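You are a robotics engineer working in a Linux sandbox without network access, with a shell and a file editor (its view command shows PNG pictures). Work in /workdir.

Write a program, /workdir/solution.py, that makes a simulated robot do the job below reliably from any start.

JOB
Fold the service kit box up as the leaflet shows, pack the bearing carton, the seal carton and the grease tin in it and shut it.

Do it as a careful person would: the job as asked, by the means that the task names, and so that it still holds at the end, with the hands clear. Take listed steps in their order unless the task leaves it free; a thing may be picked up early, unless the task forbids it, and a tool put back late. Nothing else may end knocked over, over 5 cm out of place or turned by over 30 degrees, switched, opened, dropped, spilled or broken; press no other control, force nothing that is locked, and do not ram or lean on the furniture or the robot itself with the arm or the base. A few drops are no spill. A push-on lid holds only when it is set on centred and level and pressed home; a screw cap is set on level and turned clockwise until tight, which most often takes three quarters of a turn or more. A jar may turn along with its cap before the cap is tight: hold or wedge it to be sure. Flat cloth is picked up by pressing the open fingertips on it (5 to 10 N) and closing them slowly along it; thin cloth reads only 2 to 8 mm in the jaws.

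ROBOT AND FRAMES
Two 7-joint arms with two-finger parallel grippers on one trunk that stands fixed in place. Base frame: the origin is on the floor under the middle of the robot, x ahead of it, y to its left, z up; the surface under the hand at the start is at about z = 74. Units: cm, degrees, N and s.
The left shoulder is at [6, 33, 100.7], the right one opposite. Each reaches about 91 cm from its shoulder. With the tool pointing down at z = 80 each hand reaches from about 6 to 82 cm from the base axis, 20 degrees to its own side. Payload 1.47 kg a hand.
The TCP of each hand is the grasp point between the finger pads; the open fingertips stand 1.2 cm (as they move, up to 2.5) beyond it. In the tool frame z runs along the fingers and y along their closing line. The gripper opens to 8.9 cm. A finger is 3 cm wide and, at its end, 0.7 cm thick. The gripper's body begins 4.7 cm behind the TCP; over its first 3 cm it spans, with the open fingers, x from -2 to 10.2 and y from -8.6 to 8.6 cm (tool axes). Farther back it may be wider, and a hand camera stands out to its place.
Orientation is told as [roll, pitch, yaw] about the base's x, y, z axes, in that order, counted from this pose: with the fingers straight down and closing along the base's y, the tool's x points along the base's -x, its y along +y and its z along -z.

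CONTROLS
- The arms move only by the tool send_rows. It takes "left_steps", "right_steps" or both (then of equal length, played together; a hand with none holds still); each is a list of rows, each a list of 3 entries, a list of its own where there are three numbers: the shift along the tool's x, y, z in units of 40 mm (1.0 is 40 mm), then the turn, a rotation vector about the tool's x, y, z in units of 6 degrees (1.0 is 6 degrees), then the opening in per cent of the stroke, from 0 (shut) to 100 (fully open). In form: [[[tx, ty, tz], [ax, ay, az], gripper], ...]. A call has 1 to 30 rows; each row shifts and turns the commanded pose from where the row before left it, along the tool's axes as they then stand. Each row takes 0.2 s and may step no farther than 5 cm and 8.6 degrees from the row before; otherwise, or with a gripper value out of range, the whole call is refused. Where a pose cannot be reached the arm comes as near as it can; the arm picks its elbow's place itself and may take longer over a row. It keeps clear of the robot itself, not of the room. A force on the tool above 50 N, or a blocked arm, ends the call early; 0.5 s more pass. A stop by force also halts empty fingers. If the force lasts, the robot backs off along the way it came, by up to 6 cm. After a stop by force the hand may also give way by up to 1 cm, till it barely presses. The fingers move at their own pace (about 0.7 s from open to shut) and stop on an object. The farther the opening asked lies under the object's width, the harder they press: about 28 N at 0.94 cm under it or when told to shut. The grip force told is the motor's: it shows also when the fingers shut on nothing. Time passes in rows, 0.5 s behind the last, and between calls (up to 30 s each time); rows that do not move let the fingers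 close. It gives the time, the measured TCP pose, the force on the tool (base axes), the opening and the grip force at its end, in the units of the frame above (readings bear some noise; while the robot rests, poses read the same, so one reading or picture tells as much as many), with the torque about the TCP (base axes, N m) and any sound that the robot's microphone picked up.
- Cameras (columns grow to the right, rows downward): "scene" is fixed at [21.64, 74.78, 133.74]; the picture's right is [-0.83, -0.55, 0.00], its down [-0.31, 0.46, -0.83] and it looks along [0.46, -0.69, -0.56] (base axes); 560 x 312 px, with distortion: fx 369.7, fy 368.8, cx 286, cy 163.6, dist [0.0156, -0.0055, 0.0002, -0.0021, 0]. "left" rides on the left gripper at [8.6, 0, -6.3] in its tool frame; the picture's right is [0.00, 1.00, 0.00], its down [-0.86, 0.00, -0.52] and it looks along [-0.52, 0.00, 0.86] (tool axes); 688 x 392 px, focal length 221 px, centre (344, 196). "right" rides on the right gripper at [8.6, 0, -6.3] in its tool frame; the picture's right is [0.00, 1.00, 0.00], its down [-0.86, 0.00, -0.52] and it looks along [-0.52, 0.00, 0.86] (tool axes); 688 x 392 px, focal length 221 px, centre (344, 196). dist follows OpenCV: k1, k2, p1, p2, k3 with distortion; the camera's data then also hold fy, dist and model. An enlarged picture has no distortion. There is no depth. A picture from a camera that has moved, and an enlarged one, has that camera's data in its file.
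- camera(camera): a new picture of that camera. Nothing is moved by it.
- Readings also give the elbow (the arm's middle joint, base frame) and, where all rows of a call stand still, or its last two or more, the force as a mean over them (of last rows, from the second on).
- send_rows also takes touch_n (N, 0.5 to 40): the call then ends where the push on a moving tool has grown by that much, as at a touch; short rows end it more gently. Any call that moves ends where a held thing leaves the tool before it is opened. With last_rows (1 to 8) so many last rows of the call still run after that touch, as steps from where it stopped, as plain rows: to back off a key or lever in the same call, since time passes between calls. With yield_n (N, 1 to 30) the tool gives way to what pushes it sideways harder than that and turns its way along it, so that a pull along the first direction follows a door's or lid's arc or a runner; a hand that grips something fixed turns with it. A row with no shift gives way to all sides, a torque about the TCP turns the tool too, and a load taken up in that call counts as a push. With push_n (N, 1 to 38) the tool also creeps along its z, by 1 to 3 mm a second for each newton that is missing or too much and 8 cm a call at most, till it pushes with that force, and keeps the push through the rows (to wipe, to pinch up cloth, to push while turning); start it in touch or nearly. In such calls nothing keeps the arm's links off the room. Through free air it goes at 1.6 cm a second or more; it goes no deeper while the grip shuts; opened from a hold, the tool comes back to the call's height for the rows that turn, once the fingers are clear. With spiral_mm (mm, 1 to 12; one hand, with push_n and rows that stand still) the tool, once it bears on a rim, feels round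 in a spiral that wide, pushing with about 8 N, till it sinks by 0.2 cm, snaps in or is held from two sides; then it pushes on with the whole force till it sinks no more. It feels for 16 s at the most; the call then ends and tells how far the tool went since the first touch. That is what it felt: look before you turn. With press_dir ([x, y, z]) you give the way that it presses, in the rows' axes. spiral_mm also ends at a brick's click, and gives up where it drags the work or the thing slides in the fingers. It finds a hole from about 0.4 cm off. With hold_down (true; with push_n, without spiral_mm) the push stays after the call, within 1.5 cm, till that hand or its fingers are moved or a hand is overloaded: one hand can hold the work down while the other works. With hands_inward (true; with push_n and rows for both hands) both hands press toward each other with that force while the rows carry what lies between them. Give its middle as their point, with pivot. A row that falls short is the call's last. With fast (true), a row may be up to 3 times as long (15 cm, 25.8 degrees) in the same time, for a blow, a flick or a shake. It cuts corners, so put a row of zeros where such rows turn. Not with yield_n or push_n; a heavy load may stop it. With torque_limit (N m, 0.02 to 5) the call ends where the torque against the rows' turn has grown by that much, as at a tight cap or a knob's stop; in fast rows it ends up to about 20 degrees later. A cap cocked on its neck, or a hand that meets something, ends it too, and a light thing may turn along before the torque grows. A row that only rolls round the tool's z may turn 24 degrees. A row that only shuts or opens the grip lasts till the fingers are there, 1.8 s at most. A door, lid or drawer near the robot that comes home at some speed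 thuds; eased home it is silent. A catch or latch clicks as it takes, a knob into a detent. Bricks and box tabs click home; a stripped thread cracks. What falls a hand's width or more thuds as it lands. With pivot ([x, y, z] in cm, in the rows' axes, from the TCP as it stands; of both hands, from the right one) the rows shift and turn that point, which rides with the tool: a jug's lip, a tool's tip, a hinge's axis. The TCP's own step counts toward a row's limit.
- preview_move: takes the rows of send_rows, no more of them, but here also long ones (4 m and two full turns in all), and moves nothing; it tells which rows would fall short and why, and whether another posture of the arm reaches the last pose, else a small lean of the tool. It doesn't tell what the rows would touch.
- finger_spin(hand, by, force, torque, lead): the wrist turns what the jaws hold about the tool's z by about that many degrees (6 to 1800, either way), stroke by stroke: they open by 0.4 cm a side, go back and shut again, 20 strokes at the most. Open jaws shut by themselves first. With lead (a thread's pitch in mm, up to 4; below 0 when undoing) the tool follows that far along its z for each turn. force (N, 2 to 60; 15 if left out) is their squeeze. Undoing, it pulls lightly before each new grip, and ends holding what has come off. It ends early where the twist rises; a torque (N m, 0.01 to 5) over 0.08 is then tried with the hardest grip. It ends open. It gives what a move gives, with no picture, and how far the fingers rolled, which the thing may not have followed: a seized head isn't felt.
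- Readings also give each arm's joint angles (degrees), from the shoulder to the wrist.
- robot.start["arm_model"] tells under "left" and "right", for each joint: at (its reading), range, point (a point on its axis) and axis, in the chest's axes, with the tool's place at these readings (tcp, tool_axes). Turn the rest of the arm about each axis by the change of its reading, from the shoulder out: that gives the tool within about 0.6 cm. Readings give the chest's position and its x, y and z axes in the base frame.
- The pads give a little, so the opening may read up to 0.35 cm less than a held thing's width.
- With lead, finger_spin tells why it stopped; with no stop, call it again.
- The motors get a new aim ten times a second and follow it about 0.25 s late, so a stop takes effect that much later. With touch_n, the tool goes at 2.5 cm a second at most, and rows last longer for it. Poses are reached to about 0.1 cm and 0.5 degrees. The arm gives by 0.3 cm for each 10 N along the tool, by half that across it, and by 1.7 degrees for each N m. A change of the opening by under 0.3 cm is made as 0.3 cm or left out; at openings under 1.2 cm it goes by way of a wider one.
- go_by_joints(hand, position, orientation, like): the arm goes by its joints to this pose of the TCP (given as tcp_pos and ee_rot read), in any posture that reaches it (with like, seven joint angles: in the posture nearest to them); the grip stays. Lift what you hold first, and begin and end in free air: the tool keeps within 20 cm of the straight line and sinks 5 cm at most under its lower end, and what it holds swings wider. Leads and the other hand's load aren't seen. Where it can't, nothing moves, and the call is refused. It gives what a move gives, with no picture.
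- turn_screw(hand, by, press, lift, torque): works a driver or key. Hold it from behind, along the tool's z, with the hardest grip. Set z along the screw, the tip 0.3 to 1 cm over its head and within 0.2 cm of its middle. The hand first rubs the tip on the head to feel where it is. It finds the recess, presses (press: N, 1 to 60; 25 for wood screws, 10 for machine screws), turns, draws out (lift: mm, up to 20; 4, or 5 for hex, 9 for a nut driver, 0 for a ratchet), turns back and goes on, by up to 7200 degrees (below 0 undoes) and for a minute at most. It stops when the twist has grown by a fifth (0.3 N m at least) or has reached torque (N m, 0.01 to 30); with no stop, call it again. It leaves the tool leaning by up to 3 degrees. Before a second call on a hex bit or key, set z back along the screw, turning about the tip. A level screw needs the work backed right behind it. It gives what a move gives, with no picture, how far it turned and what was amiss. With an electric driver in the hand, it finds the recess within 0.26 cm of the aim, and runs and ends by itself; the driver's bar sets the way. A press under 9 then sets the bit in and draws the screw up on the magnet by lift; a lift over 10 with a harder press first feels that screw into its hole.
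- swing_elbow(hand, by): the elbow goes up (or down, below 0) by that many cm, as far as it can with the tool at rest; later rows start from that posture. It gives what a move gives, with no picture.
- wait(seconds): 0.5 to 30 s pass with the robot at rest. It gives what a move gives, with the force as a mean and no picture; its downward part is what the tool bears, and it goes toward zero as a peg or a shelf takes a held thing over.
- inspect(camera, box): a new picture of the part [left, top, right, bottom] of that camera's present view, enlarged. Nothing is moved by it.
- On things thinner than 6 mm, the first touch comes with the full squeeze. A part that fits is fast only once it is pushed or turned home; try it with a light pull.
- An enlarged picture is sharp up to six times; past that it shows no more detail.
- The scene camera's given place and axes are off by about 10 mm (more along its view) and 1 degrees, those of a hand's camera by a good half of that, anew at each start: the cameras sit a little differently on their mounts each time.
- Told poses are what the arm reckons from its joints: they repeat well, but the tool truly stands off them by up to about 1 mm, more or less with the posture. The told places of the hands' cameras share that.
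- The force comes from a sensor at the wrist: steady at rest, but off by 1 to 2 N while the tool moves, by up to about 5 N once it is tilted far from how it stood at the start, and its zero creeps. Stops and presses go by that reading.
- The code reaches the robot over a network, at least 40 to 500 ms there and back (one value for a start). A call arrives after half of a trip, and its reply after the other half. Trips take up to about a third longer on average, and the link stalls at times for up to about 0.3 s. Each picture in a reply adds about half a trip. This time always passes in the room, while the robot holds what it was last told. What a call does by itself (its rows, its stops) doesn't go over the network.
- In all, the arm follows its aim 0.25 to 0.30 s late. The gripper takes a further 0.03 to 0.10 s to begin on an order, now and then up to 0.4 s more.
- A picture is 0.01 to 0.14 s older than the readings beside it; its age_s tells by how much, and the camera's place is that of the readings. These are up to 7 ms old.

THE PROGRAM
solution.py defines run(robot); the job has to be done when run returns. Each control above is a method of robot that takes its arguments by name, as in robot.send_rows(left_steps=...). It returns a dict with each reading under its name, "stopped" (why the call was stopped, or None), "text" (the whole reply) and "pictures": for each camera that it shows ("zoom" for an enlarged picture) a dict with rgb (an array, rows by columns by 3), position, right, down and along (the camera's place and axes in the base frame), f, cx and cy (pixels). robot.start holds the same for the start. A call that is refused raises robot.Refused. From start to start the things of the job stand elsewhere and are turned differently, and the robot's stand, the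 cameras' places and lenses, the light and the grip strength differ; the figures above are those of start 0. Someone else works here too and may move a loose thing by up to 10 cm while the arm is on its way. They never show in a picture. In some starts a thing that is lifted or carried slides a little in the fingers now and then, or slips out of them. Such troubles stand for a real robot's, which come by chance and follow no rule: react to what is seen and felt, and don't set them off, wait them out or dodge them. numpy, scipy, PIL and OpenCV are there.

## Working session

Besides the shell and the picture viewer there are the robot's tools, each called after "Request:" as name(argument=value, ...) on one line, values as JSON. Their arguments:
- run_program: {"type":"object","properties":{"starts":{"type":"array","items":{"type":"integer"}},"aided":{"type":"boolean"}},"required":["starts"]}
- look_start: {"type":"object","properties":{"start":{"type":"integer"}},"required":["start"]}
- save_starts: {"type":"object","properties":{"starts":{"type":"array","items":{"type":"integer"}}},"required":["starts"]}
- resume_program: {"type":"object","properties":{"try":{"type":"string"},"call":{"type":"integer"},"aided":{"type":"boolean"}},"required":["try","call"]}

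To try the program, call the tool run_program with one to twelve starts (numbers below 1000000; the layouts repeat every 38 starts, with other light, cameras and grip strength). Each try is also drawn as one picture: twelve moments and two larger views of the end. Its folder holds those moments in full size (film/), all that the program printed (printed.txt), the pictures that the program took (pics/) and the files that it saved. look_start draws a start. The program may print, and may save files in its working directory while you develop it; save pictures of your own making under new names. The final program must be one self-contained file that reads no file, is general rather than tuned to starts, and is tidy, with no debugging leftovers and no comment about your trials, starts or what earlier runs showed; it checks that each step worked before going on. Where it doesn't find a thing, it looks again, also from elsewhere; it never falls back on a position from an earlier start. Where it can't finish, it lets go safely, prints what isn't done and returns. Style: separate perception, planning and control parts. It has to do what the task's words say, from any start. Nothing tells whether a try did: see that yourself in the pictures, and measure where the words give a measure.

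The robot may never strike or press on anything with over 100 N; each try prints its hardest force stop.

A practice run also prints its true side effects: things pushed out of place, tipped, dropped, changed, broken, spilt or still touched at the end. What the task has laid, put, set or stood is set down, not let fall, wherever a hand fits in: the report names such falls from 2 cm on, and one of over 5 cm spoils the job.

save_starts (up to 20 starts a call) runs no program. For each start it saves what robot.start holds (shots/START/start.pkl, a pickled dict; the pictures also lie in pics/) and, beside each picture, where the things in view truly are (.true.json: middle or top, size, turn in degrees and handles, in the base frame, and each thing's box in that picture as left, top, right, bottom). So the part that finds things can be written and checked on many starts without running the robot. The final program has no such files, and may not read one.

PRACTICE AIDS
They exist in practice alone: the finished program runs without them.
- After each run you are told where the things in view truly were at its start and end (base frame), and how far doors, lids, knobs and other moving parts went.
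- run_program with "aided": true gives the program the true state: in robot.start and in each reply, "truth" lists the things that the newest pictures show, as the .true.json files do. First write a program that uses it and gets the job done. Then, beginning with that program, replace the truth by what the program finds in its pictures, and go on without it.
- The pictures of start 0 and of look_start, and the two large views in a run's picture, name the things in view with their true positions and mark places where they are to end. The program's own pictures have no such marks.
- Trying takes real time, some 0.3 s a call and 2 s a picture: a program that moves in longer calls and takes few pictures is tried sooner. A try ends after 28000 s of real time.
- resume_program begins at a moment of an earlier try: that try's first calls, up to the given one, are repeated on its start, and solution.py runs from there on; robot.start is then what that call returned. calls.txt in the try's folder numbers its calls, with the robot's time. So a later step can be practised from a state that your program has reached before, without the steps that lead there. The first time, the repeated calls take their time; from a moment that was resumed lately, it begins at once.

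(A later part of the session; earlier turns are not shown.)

View /workdir/runs/003_start0/pics/003_right.png

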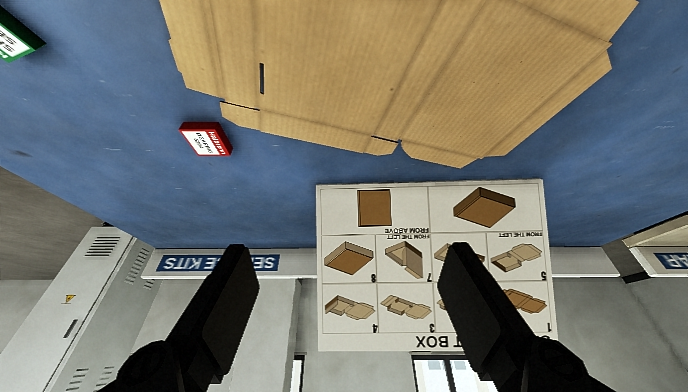

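View /workdir/runs/003_start0/pics/004_zoom.png

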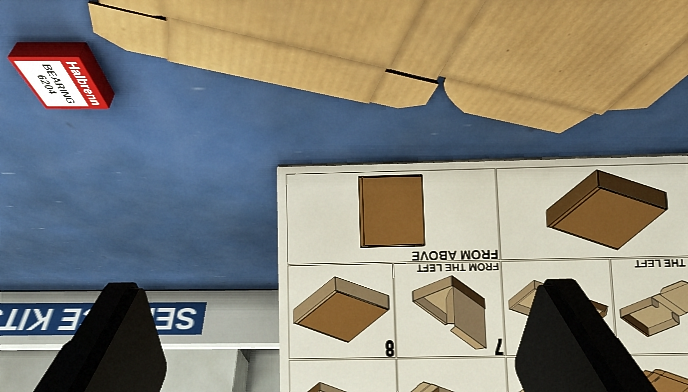

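View /workdir/runs/003_start0/film.png

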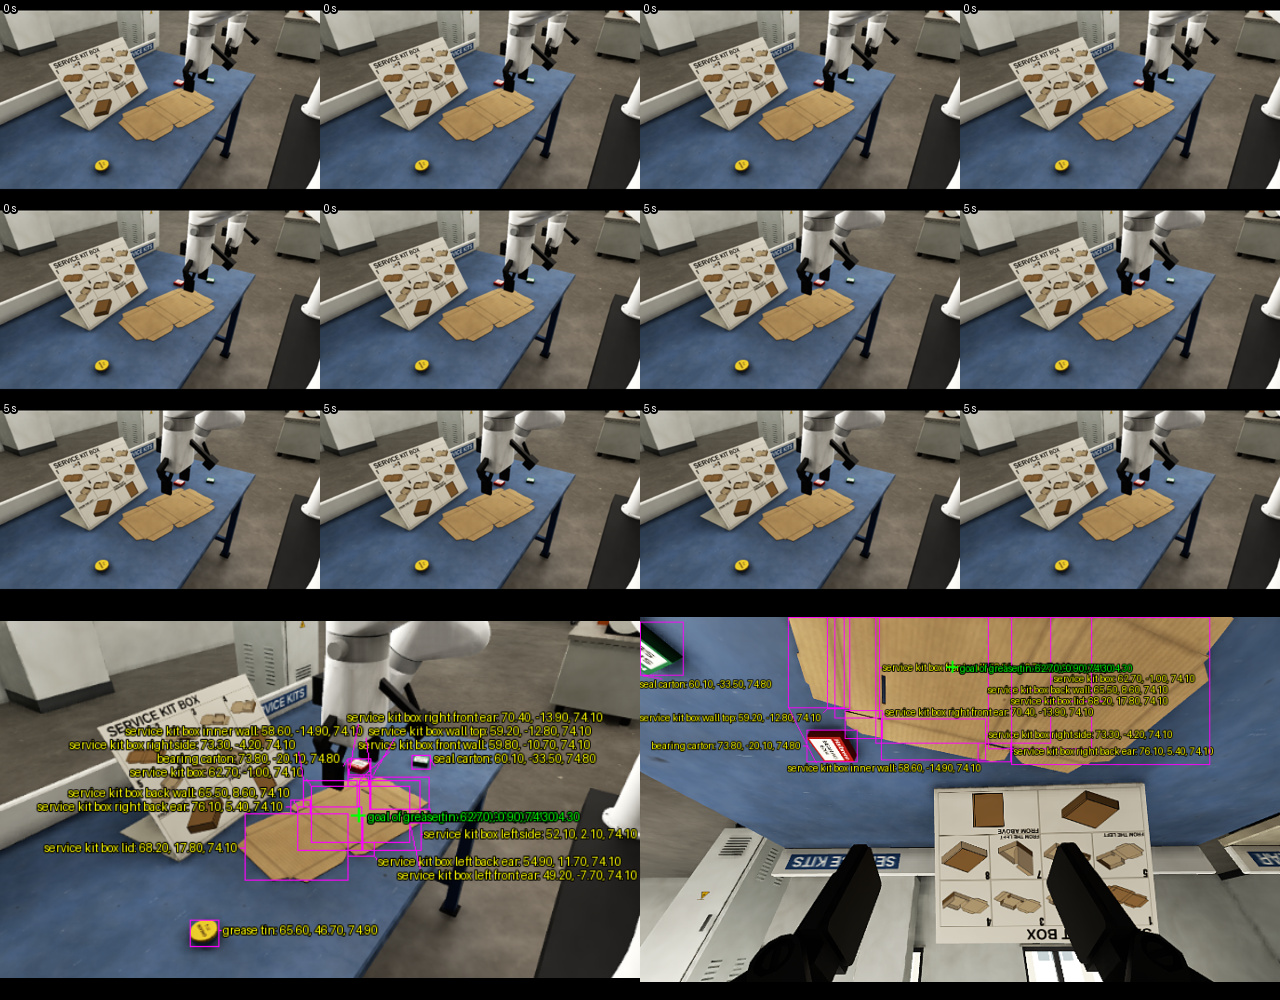

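```bash
cd /workdir; cat > solution.py <<'E'
import numpy as np, cv2
def run(robot):
    r=robot.go_by_joints(hand='left',position=[40,40,105],orientation=[0,0,0])
    r=robot.go_by_joints(hand='right',position=[66,7,102],orientation=[0,-60,0])
    r=robot.camera(camera='right')
    for b in ([230,20,460,150],[230,100,460,230],[260,60,360,120],[340,60,440,120],[260,110,360,170],[340,110,440,170]):
        r=robot.inspect(camera='right',box=b)
    r=robot.go_by_joints(hand='right',position=[64,0,96],orientation=[0,30-30,0])
    r=robot.camera(camera='right')
E
```

```text
(no output)
```

Request:
run_program(starts=[0])

```text
start 0: the program ran to its end; ended at 8 s after 11 calls; force stops 0; side effects: none; picture: runs/004_start0/film.png
truly, at the start (base frame, cm): service kit box middle [62.7, -1.0, 74.1], turned -16.0 degrees; bearing carton middle [73.8, -20.1, 74.8], turned -1.0 degrees; service kit box inside top [62.7, -0.9, 74.3], turned -16.0 degrees; seal carton middle [60.1, -33.5, 74.8], turned -165.0 degrees; grease tin middle [65.6, 46.7, 74.9], turned -20.0 degrees; service kit box inner wall middle [58.6, -14.9, 74.1], turned to 0.0 degrees (shut 90.0, open 0.0); service kit box left front ear middle [49.2, -7.7, 74.1], turned to 0.0 degrees (shut 90.0, open 0.0); service kit box wall top middle [59.2, -12.8, 74.1], turned to 0.0 degrees (shut 90.0, open 0.0); service kit box front wall middle [59.8, -10.7, 74.1], turned to -0.0 degrees (shut 90.0, open 0.0); service kit box left back ear middle [54.9, 11.7, 74.1], turned to 0.0 degrees (shut 90.0, open 0.0); service kit box left lid wing middle [58.6, 20.9, 74.1], turned to 0.0 degrees (shut 90.0, open 0.0); service kit box right front ear middle [70.4, -13.9, 74.1], turned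 to 0.0 degrees (shut 90.0, open 0.0); service kit box left side middle [52.1, 2.1, 74.1], turned to 0.0 degrees (shut 90.0, open 0.0); service kit box lid middle [68.2, 17.8, 74.1], turned to 0.0 degrees (shut 90.0, open 0.0); service kit box back wall middle [65.5, 8.6, 74.1], turned to -0.0 degrees (shut 90.0, open 0.0); service kit box lid flap middle [70.8, 26.5, 74.1], turned to 0.0 degrees (shut 90.0, open 0.0)
truly, at the end (base frame, cm): service kit box middle [62.7, -1.0, 74.1], turned -16.0 degrees; bearing carton middle [73.8, -20.1, 74.8], turned -1.0 degrees; service kit box inside top [62.7, -0.9, 74.3], turned -16.0 degrees; seal carton middle [60.1, -33.5, 74.8], turned -165.0 degrees; grease tin middle [65.6, 46.7, 74.9], turned -20.0 degrees; service kit box back wall middle [65.5, 8.6, 74.1], turned to -0.0 degrees (shut 90.0, open 0.0); service kit box right side middle [73.3, -4.2, 74.1], turned to 0.0 degrees (shut 90.0, open 0.0); service kit box front wall middle [59.8, -10.7, 74.1], turned to -0.0 degrees (shut 90.0, open 0.0); service kit box left side middle [52.1, 2.1, 74.1], turned to 0.0 degrees (shut 90.0, open 0.0); service kit box right back ear middle [76.1, 5.4, 74.1], turned to 0.0 degrees (shut 90.0, open 0.0); service kit box wall top middle [59.2, -12.8, 74.1], turned to 0.0 degrees (shut 90.0, open 0.0); service kit box left back ear middle [54.9, 11.7, 74.1], turned to 0.0 degrees (shut 90.0, open 0.0); service kit box right front ear middle [70.4, -13.9, 74.1], turned to 0.0 degrees (shut 90.0, open 0.0); service kit box inner wall middle [58.6, -14.9, 74.1], turned to 0.0 degrees (shut 90.0, open 0.0); service kit box left front ear middle [49.2, -7.7, 74.1], turned to 0.0 degrees (shut 90.0, open 0.0); service kit box lid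 middle [68.2, 17.8, 74.1], turned to 0.0 degrees (shut 90.0, open 0.0)
truly, parts that move: service kit box inner wall turns from 90 (shut) to 0 (open) degrees: 0 at the start, 0 to 0 on the way, 0 at the end; service kit box left front ear turns from 90 (shut) to 0 (open) degrees: 0 at the start, 0 to 0 on the way, 0 at the end; service kit box wall top turns from 90 (shut) to 0 (open) degrees: 0 at the start, 0 to 0 on the way, 0 at the end; service kit box front wall turns from 90 (shut) to 0 (open) degrees: -0 at the start, -0 to -0 on the way, -0 at the end; service kit box left back ear turns from 90 (shut) to 0 (open) degrees: 0 at the start, 0 to 0 on the way, 0 at the end; service kit box left lid wing turns from 90 (shut) to 0 (open) degrees: 0 at the start, 0 to 0 on the way, 0 at the end; service kit box right front ear turns from 90 (shut) to 0 (open) degrees: 0 at the start, 0 to 0 on the way, 0 at the end; service kit box left side turns from 90 (shut) to 0 (open) degrees: 0 at the start, 0 to 0 on the way, 0 at the end
```

```bash
cd /workdir; cat > tools/mont.py <<'E'
import sys,cv2,numpy as np
# usage: mont.py out cols [rot] [s=scale] files...
a=sys.argv[1:]; out=a[0]; cols=int(a[1]); fs=a[2:]; rot=False; sc=1
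if fs[0]=='rot': rot=True; fs=fs[1:]
if fs[0].startswith('s='): sc=float(fs[0][2:]); fs=fs[1:]
ims=[]
for f in fs:
    i=cv2.imread(f)
    if rot: i=i[::-1,::-1].copy()
    i=cv2.resize(i,None,fx=sc,fy=sc,interpolation=cv2.INTER_AREA if sc<1 else cv2.INTER_CUBIC)
    cv2.putText(i,f.split('/')[-1][:-4],(3,14),0,0.5,(0,255,255),1)
    ims.append(i)
H=max(i.shape[0] for i in ims);W=max(i.shape[1] for i in ims)
rows=(len(ims)+cols-1)//cols
m=np.zeros((H*rows,W*cols,3),np.uint8)
for k,i in enumerate(ims): m[k//cols*H:k//cols*H+i.shape[0],k%cols*W:k%cols*W+i.shape[1]]=i
cv2.imwrite(out,m)
E
ls runs/004_start0/pics/*.png; python3 tools/mont.py v/a.png 2 rot runs/004_start0/pics/00[3-9]*.png runs/004_start0/pics/01*.png
```

```text
runs/004_start0/pics/000_left.png
runs/004_start0/pics/000_right.png
runs/004_start0/pics/000_scene.png
runs/004_start0/pics/003_right.png
runs/004_start0/pics/004_zoom.png
runs/004_start0/pics/005_zoom.png
runs/004_start0/pics/006_zoom.png
runs/004_start0/pics/007_zoom.png
runs/004_start0/pics/008_zoom.png
runs/004_start0/pics/009_zoom.png
runs/004_start0/pics/012_right.png
```

View /workdir/v/a.png

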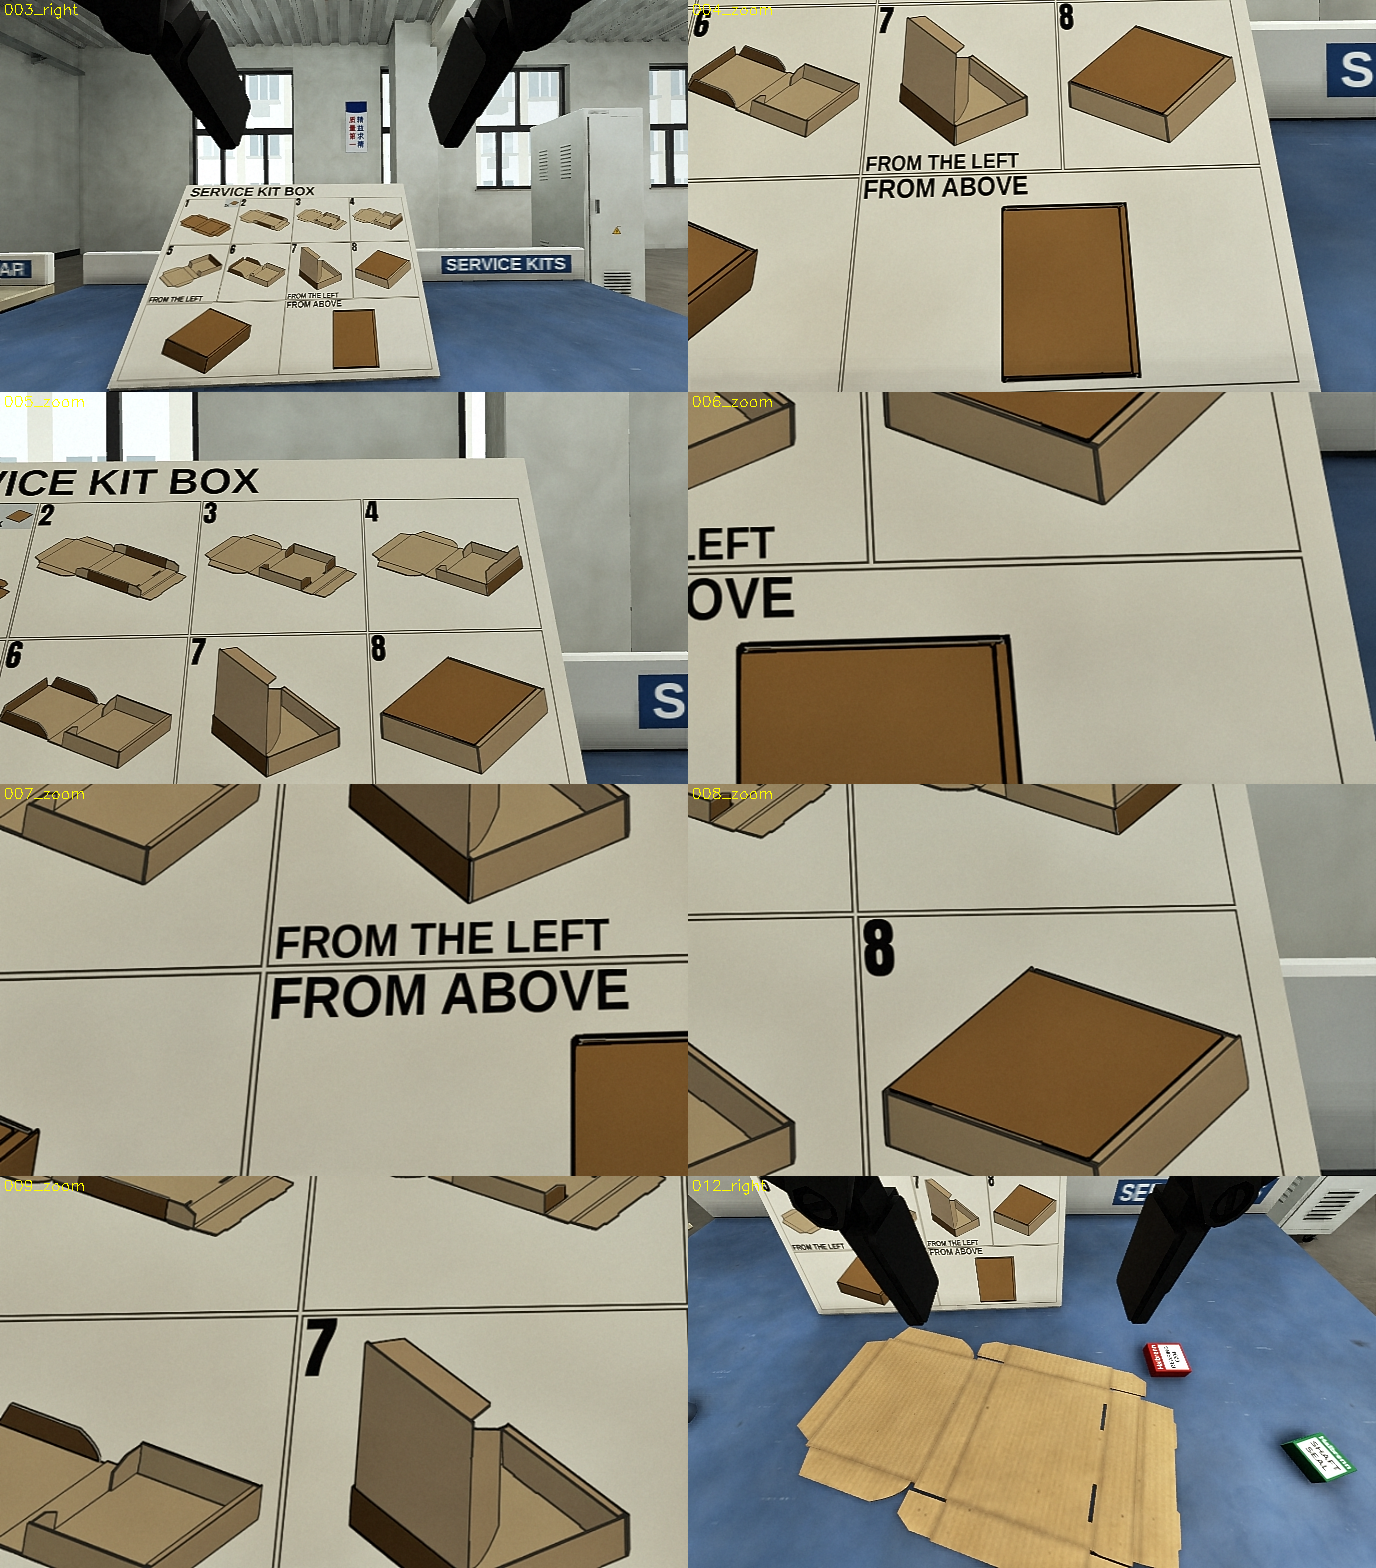

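```bash
cd /workdir; cat > solution.py <<'E'
import numpy as np, cv2
def run(robot):
    r=robot.go_by_joints(hand='left',position=[40,40,105],orientation=[0,0,0])
    r=robot.go_by_joints(hand='right',position=[66,7,102],orientation=[0,-60,0])
    for (x0,x1,y0,y1) in ([170,245,196,240],[232,297,196,235],[290,355,196,235],[347,412,196,235],[145,235,245,298],[220,295,245,295],[280,360,243,295],[345,425,243,295]):
        r=robot.inspect(camera='right',box=[688-x1,392-y1,688-x0,392-y0])
E
```

```text
(no output)
```

Request:
run_program(starts=[0])

```text
start 0: the program ran to its end; ended at 5 s after 10 calls; force stops 0; side effects: none; picture: runs/005_start0/film.png
truly, at the start (base frame, cm): service kit box middle [62.7, -1.0, 74.1], turned -16.0 degrees; bearing carton middle [73.8, -20.1, 74.8], turned -1.0 degrees; service kit box inside top [62.7, -0.9, 74.3], turned -16.0 degrees; seal carton middle [60.1, -33.5, 74.8], turned -165.0 degrees; grease tin middle [65.6, 46.7, 74.9], turned -20.0 degrees; service kit box inner wall middle [58.6, -14.9, 74.1], turned to 0.0 degrees (shut 90.0, open 0.0); service kit box left front ear middle [49.2, -7.7, 74.1], turned to 0.0 degrees (shut 90.0, open 0.0); service kit box wall top middle [59.2, -12.8, 74.1], turned to 0.0 degrees (shut 90.0, open 0.0); service kit box front wall middle [59.8, -10.7, 74.1], turned to -0.0 degrees (shut 90.0, open 0.0); service kit box left back ear middle [54.9, 11.7, 74.1], turned to 0.0 degrees (shut 90.0, open 0.0); service kit box left lid wing middle [58.6, 20.9, 74.1], turned to 0.0 degrees (shut 90.0, open 0.0); service kit box right front ear middle [70.4, -13.9, 74.1], turned to 0.0 degrees (shut 90.0, open 0.0); service kit box left side middle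 [52.1, 2.1, 74.1], turned to 0.0 degrees (shut 90.0, open 0.0); service kit box lid middle [68.2, 17.8, 74.1], turned to 0.0 degrees (shut 90.0, open 0.0); service kit box back wall middle [65.5, 8.6, 74.1], turned to -0.0 degrees (shut 90.0, open 0.0); service kit box lid flap middle [70.8, 26.5, 74.1], turned to 0.0 degrees (shut 90.0, open 0.0)
truly, at the end (base frame, cm): service kit box middle [62.7, -1.0, 74.1], turned -16.0 degrees; bearing carton middle [73.8, -20.1, 74.8], turned -1.0 degrees; service kit box inside top [62.7, -0.9, 74.3], turned -16.0 degrees; seal carton middle [60.1, -33.5, 74.8], turned -165.0 degrees; grease tin middle [65.6, 46.7, 74.9], turned -20.0 degrees; service kit box back wall middle [65.5, 8.6, 74.1], turned to -0.0 degrees (shut 90.0, open 0.0); service kit box right back ear middle [76.1, 5.4, 74.1], turned to 0.0 degrees (shut 90.0, open 0.0); service kit box lid middle [68.2, 17.8, 74.1], turned to 0.0 degrees (shut 90.0, open 0.0); service kit box left back ear middle [54.9, 11.7, 74.1], turned to 0.0 degrees (shut 90.0, open 0.0); service kit box right side middle [73.3, -4.2, 74.1], turned to 0.0 degrees (shut 90.0, open 0.0); service kit box right lid wing middle [78.0, 15.2, 74.1], turned to 0.0 degrees (shut 90.0, open 0.0); service kit box left side middle [52.1, 2.1, 74.1], turned to 0.0 degrees (shut 90.0, open 0.0); service kit box left lid wing middle [58.6, 20.9, 74.1], turned to 0.0 degrees (shut 90.0, open 0.0); service kit box front wall middle [59.8, -10.7, 74.1], turned to -0.0 degrees (shut 90.0, open 0.0); service kit box lid flap middle [70.8, 26.5, 74.1], turned to 0.0 degrees (shut 90.0, open 0.0); service kit box wall top middle [59.2, -12.8, 74.1], turned to 0.0 degrees (shut 90.0, open 0.0)
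truly, parts that move: service kit box inner wall turns from 90 (shut) to 0 (open) degrees: 0 at the start, 0 to 0 on the way, 0 at the end; service kit box left front ear turns from 90 (shut) to 0 (open) degrees: 0 at the start, 0 to 0 on the way, 0 at the end; service kit box wall top turns from 90 (shut) to 0 (open) degrees: 0 at the start, 0 to 0 on the way, 0 at the end; service kit box front wall turns from 90 (shut) to 0 (open) degrees: -0 at the start, -0 to -0 on the way, -0 at the end; service kit box left back ear turns from 90 (shut) to 0 (open) degrees: 0 at the start, 0 to 0 on the way, 0 at the end; service kit box left lid wing turns from 90 (shut) to 0 (open) degrees: 0 at the start, 0 to 0 on the way, 0 at the end; service kit box right front ear turns from 90 (shut) to 0 (open) degrees: 0 at the start, 0 to 0 on the way, 0 at the end; service kit box left side turns from 90 (shut) to 0 (open) degrees: 0 at the start, 0 to 0 on the way, 0 at the end
```

```bash
cd /workdir; python3 tools/mont.py v/a.png 2 rot runs/005_start0/pics/*zoom.png
```

```text
(no output)
```

View /workdir/v/a.png

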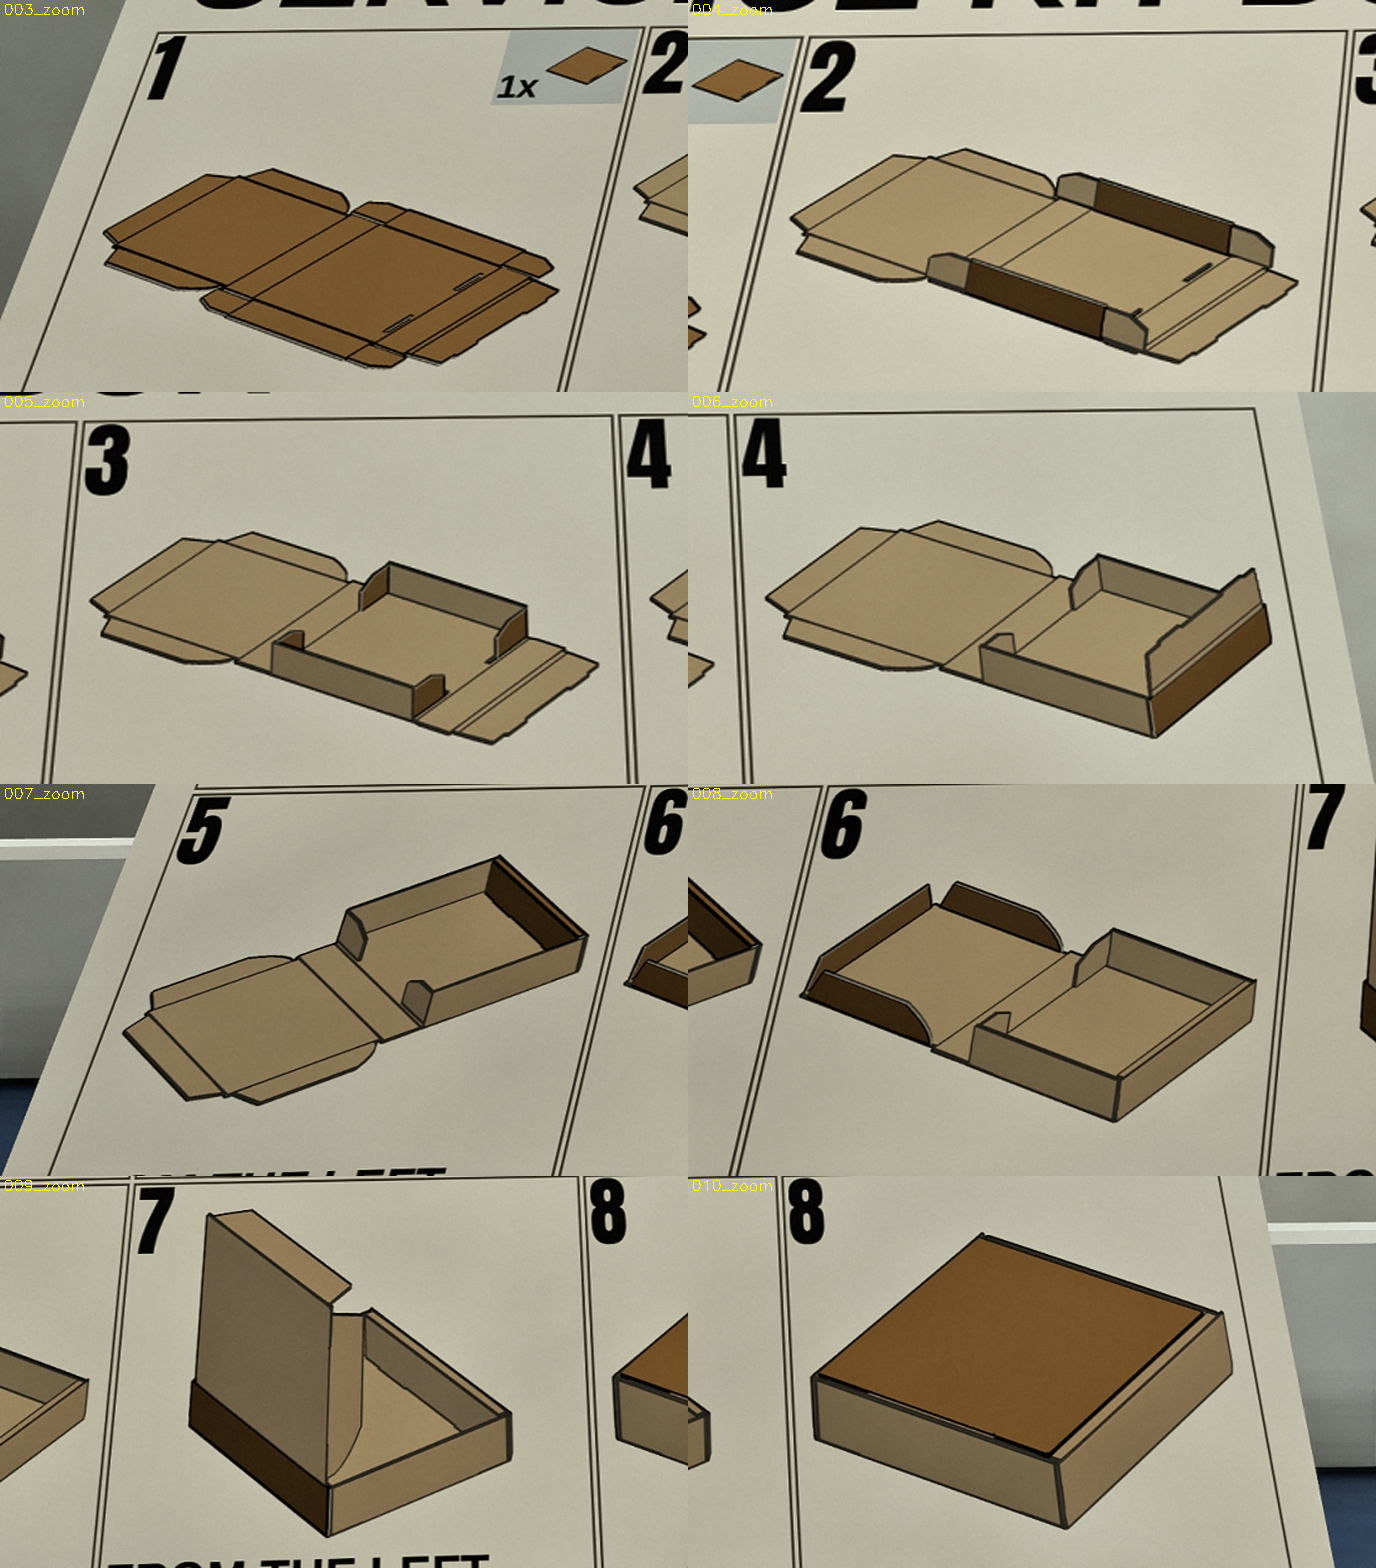

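```bash
cd /workdir; cat > tools/geo.py <<'E'
import json,numpy as np,collections
acc=collections.defaultdict(list)
P={}
for s in range(38):
    T={}
    for c in ['scene','left','right']:
        for t in json.load(open(f'shots/{s}/pics/000_{c}.true.json'))['things']: T[t['name'].replace('service kit box','').strip()]=t
    P[s]=T
ref=None
poses={}
for it in range(4):
    acc=collections.defaultdict(list)
    for s,T in P.items():
        pts={}
        for n,t in T.items():
            if 'pivot' in t:
                pts[n,'c']=t['centre'];pts[n,'p']=t['pivot']
                if 'handles' in t: pts[n,'h']=t['handles'][0]
        pts['','c']=T['']['centre']; pts['inside','c']=T['inside']['top']
        if ref is None:
            c=np.array(T['']['centre'][:2]);a=np.radians(T['']['yaw'])
        else:
            ks=[k for k in pts if k in ref]
            A=np.array([ref[k] for k in ks]);B=np.array([pts[k][:2] for k in ks])
            A0=A-A.mean(0);B0=B-B.mean(0)
            a=np.arctan2((A0[:,0]*B0[:,1]-A0[:,1]*B0[:,0]).sum(),(A0*B0).sum())
            R=np.array([[np.cos(a),-np.sin(a)],[np.sin(a),np.cos(a)]]);c=B.mean(0)-R@A.mean(0)
        R=np.array([[np.cos(a),-np.sin(a)],[np.sin(a),np.cos(a)]])
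        poses[s]=[c[0],c[1],np.degrees(a)]
        for k,p in pts.items(): acc[k].append(R.T@(np.array(p[:2])-c))
    ref={k:np.mean(v,0) for k,v in acc.items()}
for k in sorted(ref): print(k,ref[k].round(3),len(acc[k]),np.std(acc[k],0).round(2))
json.dump(poses,open('tools/poses.json','w'))
print(P[24]['leaflet'])
E
python3 tools/geo.py
```

```text
('', 'c') [0.001 0.001] 38 [0.03 0.03]
('back wall', 'c') [-5.0000e-03  1.0084e+01] 38 [0.03 0.03]
('back wall', 'p') [-6.000e-03  8.154e+00] 38 [0.03 0.03]
('front wall', 'c') [-8.0000e-03 -1.0085e+01] 33 [0.03 0.02]
('front wall', 'p') [ 1.000e-03 -8.165e+00] 33 [0.02 0.03]
('inner wall', 'c') [-4.0000e-03 -1.4507e+01] 30 [0.03 0.03]
('inner wall', 'h') [ 1.0000e-03 -1.5573e+01] 30 [0.03 0.03]
('inner wall', 'p') [-6.0000e-03 -1.2637e+01] 30 [0.03 0.03]
('inside', 'c') [-0.002  0.171] 38 [0.03 0.03]
('left back ear', 'c') [-11.028  10.011] 30 [0.03 0.02]
('left back ear', 'h') [-10.246  11.556] 30 [0.03 0.02]
('left back ear', 'p') [-11.121   7.812] 30 [0.03 0.02]
('left front ear', 'c') [-11.036 -10.178] 27 [0.03 0.03]
('left front ear', 'h') [-10.255 -11.927] 27 [0.03 0.02]
('left front ear', 'p') [-11.127  -7.819] 27 [0.03 0.03]
('left lid wing', 'c') [-10.127  19.892] 34 [0.03 0.03]
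('left lid wing', 'h') [-10.901  20.687] 34 [0.03 0.03]
('left lid wing', 'p') [-8.694 19.637] 34 [0.02 0.03]
('left side', 'c') [-1.106e+01 -8.000e-03] 23 [0.03 0.02]
('left side', 'p') [-9.156e+00  1.000e-03] 23 [0.03 0.03]
('lid', 'c') [3.0000e-03 1.9628e+01] 37 [0.03 0.03]
('lid', 'p') [-4.000e-03  1.196e+01] 37 [0.03 0.03]
('lid flap', 'c') [-5.000e-03  2.873e+01] 37 [0.02 0.03]
('lid flap', 'h') [-1.0000e-03  2.9459e+01] 37 [0.03 0.03]
('lid flap', 'p') [3.0000e-03 2.7262e+01] 37 [0.02 0.03]
('right back ear', 'c') [11.033  9.994] 25 [0.02 0.03]
('right back ear', 'h') [10.62  11.578] 25 [0.03 0.02]
('right back ear', 'p') [11.122  7.818] 25 [0.03 0.03]
('right front ear', 'c') [ 11.035 -10.17 ] 17 [0.03 0.04]
('right front ear', 'h') [ 10.632 -11.925] 17 [0.02 0.03]
('right front ear', 'p') [11.125 -7.827] 17 [0.03 0.02]
('right lid wing', 'c') [10.136 19.891] 34 [0.03 0.02]
('right lid wing', 'h') [10.902 20.679] 34 [0.03 0.03]
('right lid wing', 'p') [ 8.707 19.627] 34 [0.03 0.02]
('right side', 'c') [ 1.1057e+01 -1.1000e-02] 24 [0.02 0.03]
('right side', 'p') [9.145 0.012] 24 [0.03 0.03]
('wall top', 'c') [-5.0000e-03 -1.2314e+01] 28 [0.03 0.03]
('wall top', 'p') [ 1.0000e-03 -1.1968e+01] 28 [0.03 0.03]
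{'name': 'leaflet', 'centre': [67.7, -0.5, 87.3], 'size': [42.0, 19.3, 26.5], 'yaw': -100.0, 'tilt': 0, 'foot_top_z': [74.0, 100.5], 'box': [354, 201, 620, 392]}
```

```bash
cd /workdir; mkdir -p dev; cat > dev/base.py <<'E'
import numpy as np, cv2, pickle, json
from scipy.spatial.transform import Rotation as Rot
R0=np.diag([-1.,1.,-1.])
def rpy2R(e): return Rot.from_euler('xyz',e,degrees=True).as_matrix()@R0
def R2rpy(R): return Rot.from_matrix(R@R0).as_euler('xyz',degrees=True)
def rot(axis,deg):
    a=np.array(axis,float); return Rot.from_rotvec(a/np.linalg.norm(a)*np.radians(deg)).as_matrix()
LOG=[]
def save():
    pickle.dump(LOG,open('log.pkl','wb'))
class Bot:
    def __init__(s,robot):
        s.r=robot; s.last=dict(robot.start); s.grip={h:100*min(1,robot.start[h+'_width']/8.88) for h in('left','right')}
        s.truth={}; s.note(robot.start)
    def note(s,r):
        s.last.update({k:v for k,v in r.items()})
        for t in (r.get('truth') or []):
            s.truth[t['name'].replace('service kit box','').strip() or 'box']=t
        return r
    def pose(s,h): return np.array(s.last[h+'_tcp_pos'],float),rpy2R(s.last[h+'_ee_rot'])
    def go(s,h,p,R,**k):
        if np.shape(R)==(3,3): R=R2rpy(R)
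        return s.note(s.r.go_by_joints(hand=h,position=[float(x) for x in p],orientation=[float(x) for x in R],**k))
    def rows(s,start,way,g):
        p,R=start; out=[]
        for w in way:
            q,Q=np.array(w[0],float),w[1]
            out.append([list(map(float,R.T@(q-p)/4)),list(map(float,np.degrees(Rot.from_matrix(R.T@Q).as_rotvec())/6)),float(w[2] if len(w)>2 else g)])
            p,R=q,Q
        return out
    def line(s,start,p,R,step=2.5,turn=7,n=1):
        p0,Q=start; rv=Rot.from_matrix(Q.T@R).as_rotvec()
        n=max(n,int(np.ceil(np.linalg.norm(p-p0)/step)),int(np.ceil(np.degrees(np.linalg.norm(rv))/turn)))
        return [(p0+(p-p0)*k/n,Q@Rot.from_rotvec(rv*k/n).as_matrix()) for k in range(1,n+1)]
    def play(s,h,way,start=None,**k):
        rows=s.rows(start or s.pose(h),way,s.grip[h]); s.grip[h]=rows[-1][2]
        for i in range(0,len(rows),30):
            r=s.note(s.r.send_rows(**{h+'_steps':rows[i:i+30]},**k))
            if r['stopped']: break
        return r
    def move(s,h,p,R=None,g=None,step=2.5,turn=7,n=1,**k):
        st=s.pose(h)
        if g is not None: s.grip[h]=g
        return s.play(h,s.line(st,np.array(p,float),st[1] if R is None else R,step,turn,n),**k)
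    def show(s,h,tag=''):
        l=s.last
        print(tag,h[0],'t',l['t'],l[h+'_tcp_pos'],l[h+'_ee_rot'],'F',l[h+'_contact_force'],'w',l[h+'_width'],'stop',l['stopped'], l.get('sound',''))
    def pic(s,c,box=None):
        r=s.note(s.r.camera(camera=c) if box is None else s.r.inspect(camera=c,box=[int(x) for x in box]))
        return r['pictures'][c if box is None else 'zoom']
E
cat > dev/e1.py <<'E'
def run(robot):
    b=Bot(robot)
    b.go('left',[40,40,105],[0,0,0])
    for k,(p,e) in enumerate([([66,-8,94],[0,31,0]),([70,4,94],[0,31,0]),([72,16,94],[0,31,0])]):
        try:
            b.go('right',p,e); b.show('right')
        except robot.Refused as x: print(x); continue
        b.pic('right')
        for bx in ([172,0,516,196],[172,98,516,294],[0,50,344,246],[344,50,688,246]):
            b.pic('right',bx)
    b.go('right',[52,-12,92],[0,0,0])
    r=b.move('right',[52,-12,92],g=100)
    print(r['text']); print(r.keys())
    # look at the right gripper from the left hand
    for g in (100,50,0):
        b.move('right',[52,-12,92],g=g,n=6); b.show('right')
        try:
            if g==100: b.go('left',[52,10,98],rot([0,0,1],270)@rpy2R([0,-55,0]),); b.show('left')
        except robot.Refused as x: print(x)
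        b.pic('left'); b.pic('left',[200,30,488,330])
    b.go('right',[52,-12,92],[0,0,-90])
    for g in (0,50,100):
        b.move('right',[52,-12,92],g=g,n=6); b.show('right')
        b.pic('left'); b.pic('left',[200,30,488,330])
E
cat dev/base.py dev/e1.py > solution.py
```

```text
(no output)
```

Request:
run_program(starts=[0], aided=true)

```text
start 0: the program ran to its end; ended at 28 s after 26 calls; force stops 0; side effects: none; picture: runs/006_start0/film.png
truly, at the start (base frame, cm): service kit box middle [62.7, -1.0, 74.1], turned -16.0 degrees; bearing carton middle [73.8, -20.1, 74.8], turned -1.0 degrees; service kit box inside top [62.7, -0.9, 74.3], turned -16.0 degrees; seal carton middle [60.1, -33.5, 74.8], turned -165.0 degrees; grease tin middle [65.6, 46.7, 74.9], turned -20.0 degrees; service kit box inner wall middle [58.6, -14.9, 74.1], turned to 0.0 degrees (shut 90.0, open 0.0); service kit box left front ear middle [49.2, -7.7, 74.1], turned to 0.0 degrees (shut 90.0, open 0.0); service kit box wall top middle [59.2, -12.8, 74.1], turned to 0.0 degrees (shut 90.0, open 0.0); service kit box front wall middle [59.8, -10.7, 74.1], turned to -0.0 degrees (shut 90.0, open 0.0); service kit box left back ear middle [54.9, 11.7, 74.1], turned to 0.0 degrees (shut 90.0, open 0.0); service kit box left lid wing middle [58.6, 20.9, 74.1], turned to 0.0 degrees (shut 90.0, open 0.0); service kit box right front ear middle [70.4, -13.9, 74.1], turned to 0.0 degrees (shut 90.0, open 0.0); service kit box left side middle [52.1, 2.1, 74.1], turned to 0.0 degrees (shut 90.0, open 0.0); service kit box lid middle [68.2, 17.8, 74.1], turned to 0.0 degrees (shut 90.0, open 0.0); service kit box back wall middle [65.5, 8.6, 74.1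], turned to -0.0 degrees (shut 90.0, open 0.0); service kit box lid flap middle [70.8, 26.5, 74.1], turned to 0.0 degrees (shut 90.0, open 0.0)
truly, at the end (base frame, cm): service kit box middle [62.7, -1.0, 74.1], turned -16.0 degrees; bearing carton middle [73.8, -20.1, 74.8], turned -1.0 degrees; service kit box inside top [62.7, -0.9, 74.3], turned -16.0 degrees; seal carton middle [60.1, -33.5, 74.8], turned -165.0 degrees; grease tin middle [65.6, 46.7, 74.9], turned -20.0 degrees; service kit box left front ear middle [49.2, -7.7, 74.1], turned to 0.0 degrees (shut 90.0, open 0.0); service kit box inner wall middle [58.6, -14.9, 74.1], turned to 0.0 degrees (shut 90.0, open 0.0); service kit box wall top middle [59.2, -12.8, 74.1], turned to 0.0 degrees (shut 90.0, open 0.0); service kit box front wall middle [59.8, -10.7, 74.1], turned to -0.0 degrees (shut 90.0, open 0.0); service kit box left side middle [52.1, 2.1, 74.1], turned to 0.0 degrees (shut 90.0, open 0.0); service kit box left back ear middle [54.9, 11.7, 74.1], turned to 0.0 degrees (shut 90.0, open 0.0); service kit box right front ear middle [70.4, -13.9, 74.1], turned to 0.0 degrees (shut 90.0, open 0.0); service kit box left lid wing middle [58.6, 20.9, 74.1], turned to 0.0 degrees (shut 90.0, open 0.0); service kit box back wall middle [65.5, 8.6, 74.1], turned to -0.0 degrees (shut 90.0, open 0.0); service kit box right side middle [73.3, -4.2, 74.1], turned to 0.0 degrees (shut 90.0, open 0.0); service kit box lid middle [68.2, 17.8, 74.1], turned to 0.0 degrees (shut 90.0, open 0.0)
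truly, parts that move: service kit box inner wall turns from 90 (shut) to 0 (open) degrees: 0 at the start, 0 to 0 on the way, 0 at the end; service kit box left front ear turns from 90 (shut) to 0 (open) degrees: 0 at the start, 0 to 0 on the way, 0 at the end; service kit box wall top turns from 90 (shut) to 0 (open) degrees: 0 at the start, 0 to 0 on the way, 0 at the end; service kit box front wall turns from 90 (shut) to 0 (open) degrees: -0 at the start, -0 to -0 on the way, -0 at the end; service kit box left back ear turns from 90 (shut) to 0 (open) degrees: 0 at the start, 0 to 0 on the way, 0 at the end; service kit box left lid wing turns from 90 (shut) to 0 (open) degrees: 0 at the start, 0 to 0 on the way, 0 at the end; service kit box right front ear turns from 90 (shut) to 0 (open) degrees: 0 at the start, 0 to 0 on the way, 0 at the end; service kit box left side turns from 90 (shut) to 0 (open) degrees: 0 at the start, 0 to 0 on the way, 0 at the end
it found no way there; nothing moved
it found no way there; nothing moved
it found no way there; nothing moved
t: 5.2
left_tcp_pos: [40.04, 39.96, 105.01]
left_ee_rot: [-0.1, 0.2, -0.1]
left_contact_force: [0.2, 0.2, 0.1]
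left_ft_torque: [-0.03, 0.03, 0.0]
left_width: 8.88
left_grasp_force: 0.0
left_joint angles: [60.1, -47.7, -48.9, 125.2, -33.7, 90.6, -158.0]
left_elbow: [-0.17, 51.69, 123.01]
right_tcp_pos: [52.01, -12.02, 92.01]
right_ee_rot: [0.1, 0.0, 0.1]
right_contact_force: [0.1, 0.1, 0.1]
right_ft_torque: [-0.02, 0.02, -0.01]
right_width: 8.88
right_grasp_force: 0.2
right_joint angles: [22.9, 9.4, 1.6, 113.4, -0.3, 57.2, -155.4]
right_elbow: [15.1, -29.01, 128.7]
right joints allow a turn about the tool's z of: [330.0, -20.0]
chest position: [0.01, 0.01, 100.7]
chest axes: [[1.0, 0.0, 0.0], [0.0, 1.0, 0.0], [0.0, 0.0, 1.0]]
dict_keys(['stopped', 'text', 't', 'left_tcp_pos', 'left_ee_rot', 'left_contact_force', 'left_ft_torque', 'left_width', 'left_grasp_force', 'left_joint angles', 'left_elbow', 'right_tcp_pos', 'right_ee_rot', 'right_contact_force', 'right_ft_torque', 'right_width', 'right_grasp_force', 'right_joint angles', 'right_elbow', "right joints allow a turn about the tool's z of", 'chest position', 'chest axes', 'truth', 'pictures'])
 r t 7.0 [52.01, -12.02, 92.01] [0.0, 0.0, 0.1] F [0.3, 0.0, 0.2] w 8.88 stop None 
 l t 12.8 [52.02, 9.97, 97.96] [-0.1, -55.0, -89.9] F [0.2, 0.5, -0.2] w 8.88 stop None 
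 r t 15.3 [52.0, -12.04, 92.03] [0.0, 0.0, 0.0] F [0.4, 0.0, 0.1] w 4.44 stop None 
 r t 17.7 [52.01, -12.04, 92.03] [0.0, 0.0, 0.0] F [0.3, 0.2, 0.2] w 0.0 stop None 
 r t 22.3 [51.98, -11.99, 92.01] [0.0, -0.2, -90.1] F [0.1, 0.2, 0.1] w 0.0 stop None 
 r t 24.9 [51.98, -11.99, 92.01] [0.0, -0.2, -90.1] F [0.1, 0.1, 0.1] w 4.44 stop None 
 r t 27.4 [51.98, -11.99, 92.01] [0.0, -0.2, -90.1] F [0.2, 0.1, 0.0] w 8.88 stop None
```

```bash
cd /workdir; ls runs/006_start0/pics/*.png; python3 tools/mont.py v/a.png 2 rot runs/006_start0/pics/*zoom.png
```

```text
runs/006_start0/pics/000_left.png
runs/006_start0/pics/000_right.png
runs/006_start0/pics/000_scene.png
runs/006_start0/pics/011_left.png
runs/006_start0/pics/012_zoom.png
runs/006_start0/pics/014_left.png
runs/006_start0/pics/015_zoom.png
runs/006_start0/pics/017_left.png
runs/006_start0/pics/018_zoom.png
runs/006_start0/pics/022_left.png
runs/006_start0/pics/023_zoom.png
runs/006_start0/pics/026_left.png
runs/006_start0/pics/027_zoom.png
runs/006_start0/pics/029_left.png
runs/006_start0/pics/030_zoom.png
```

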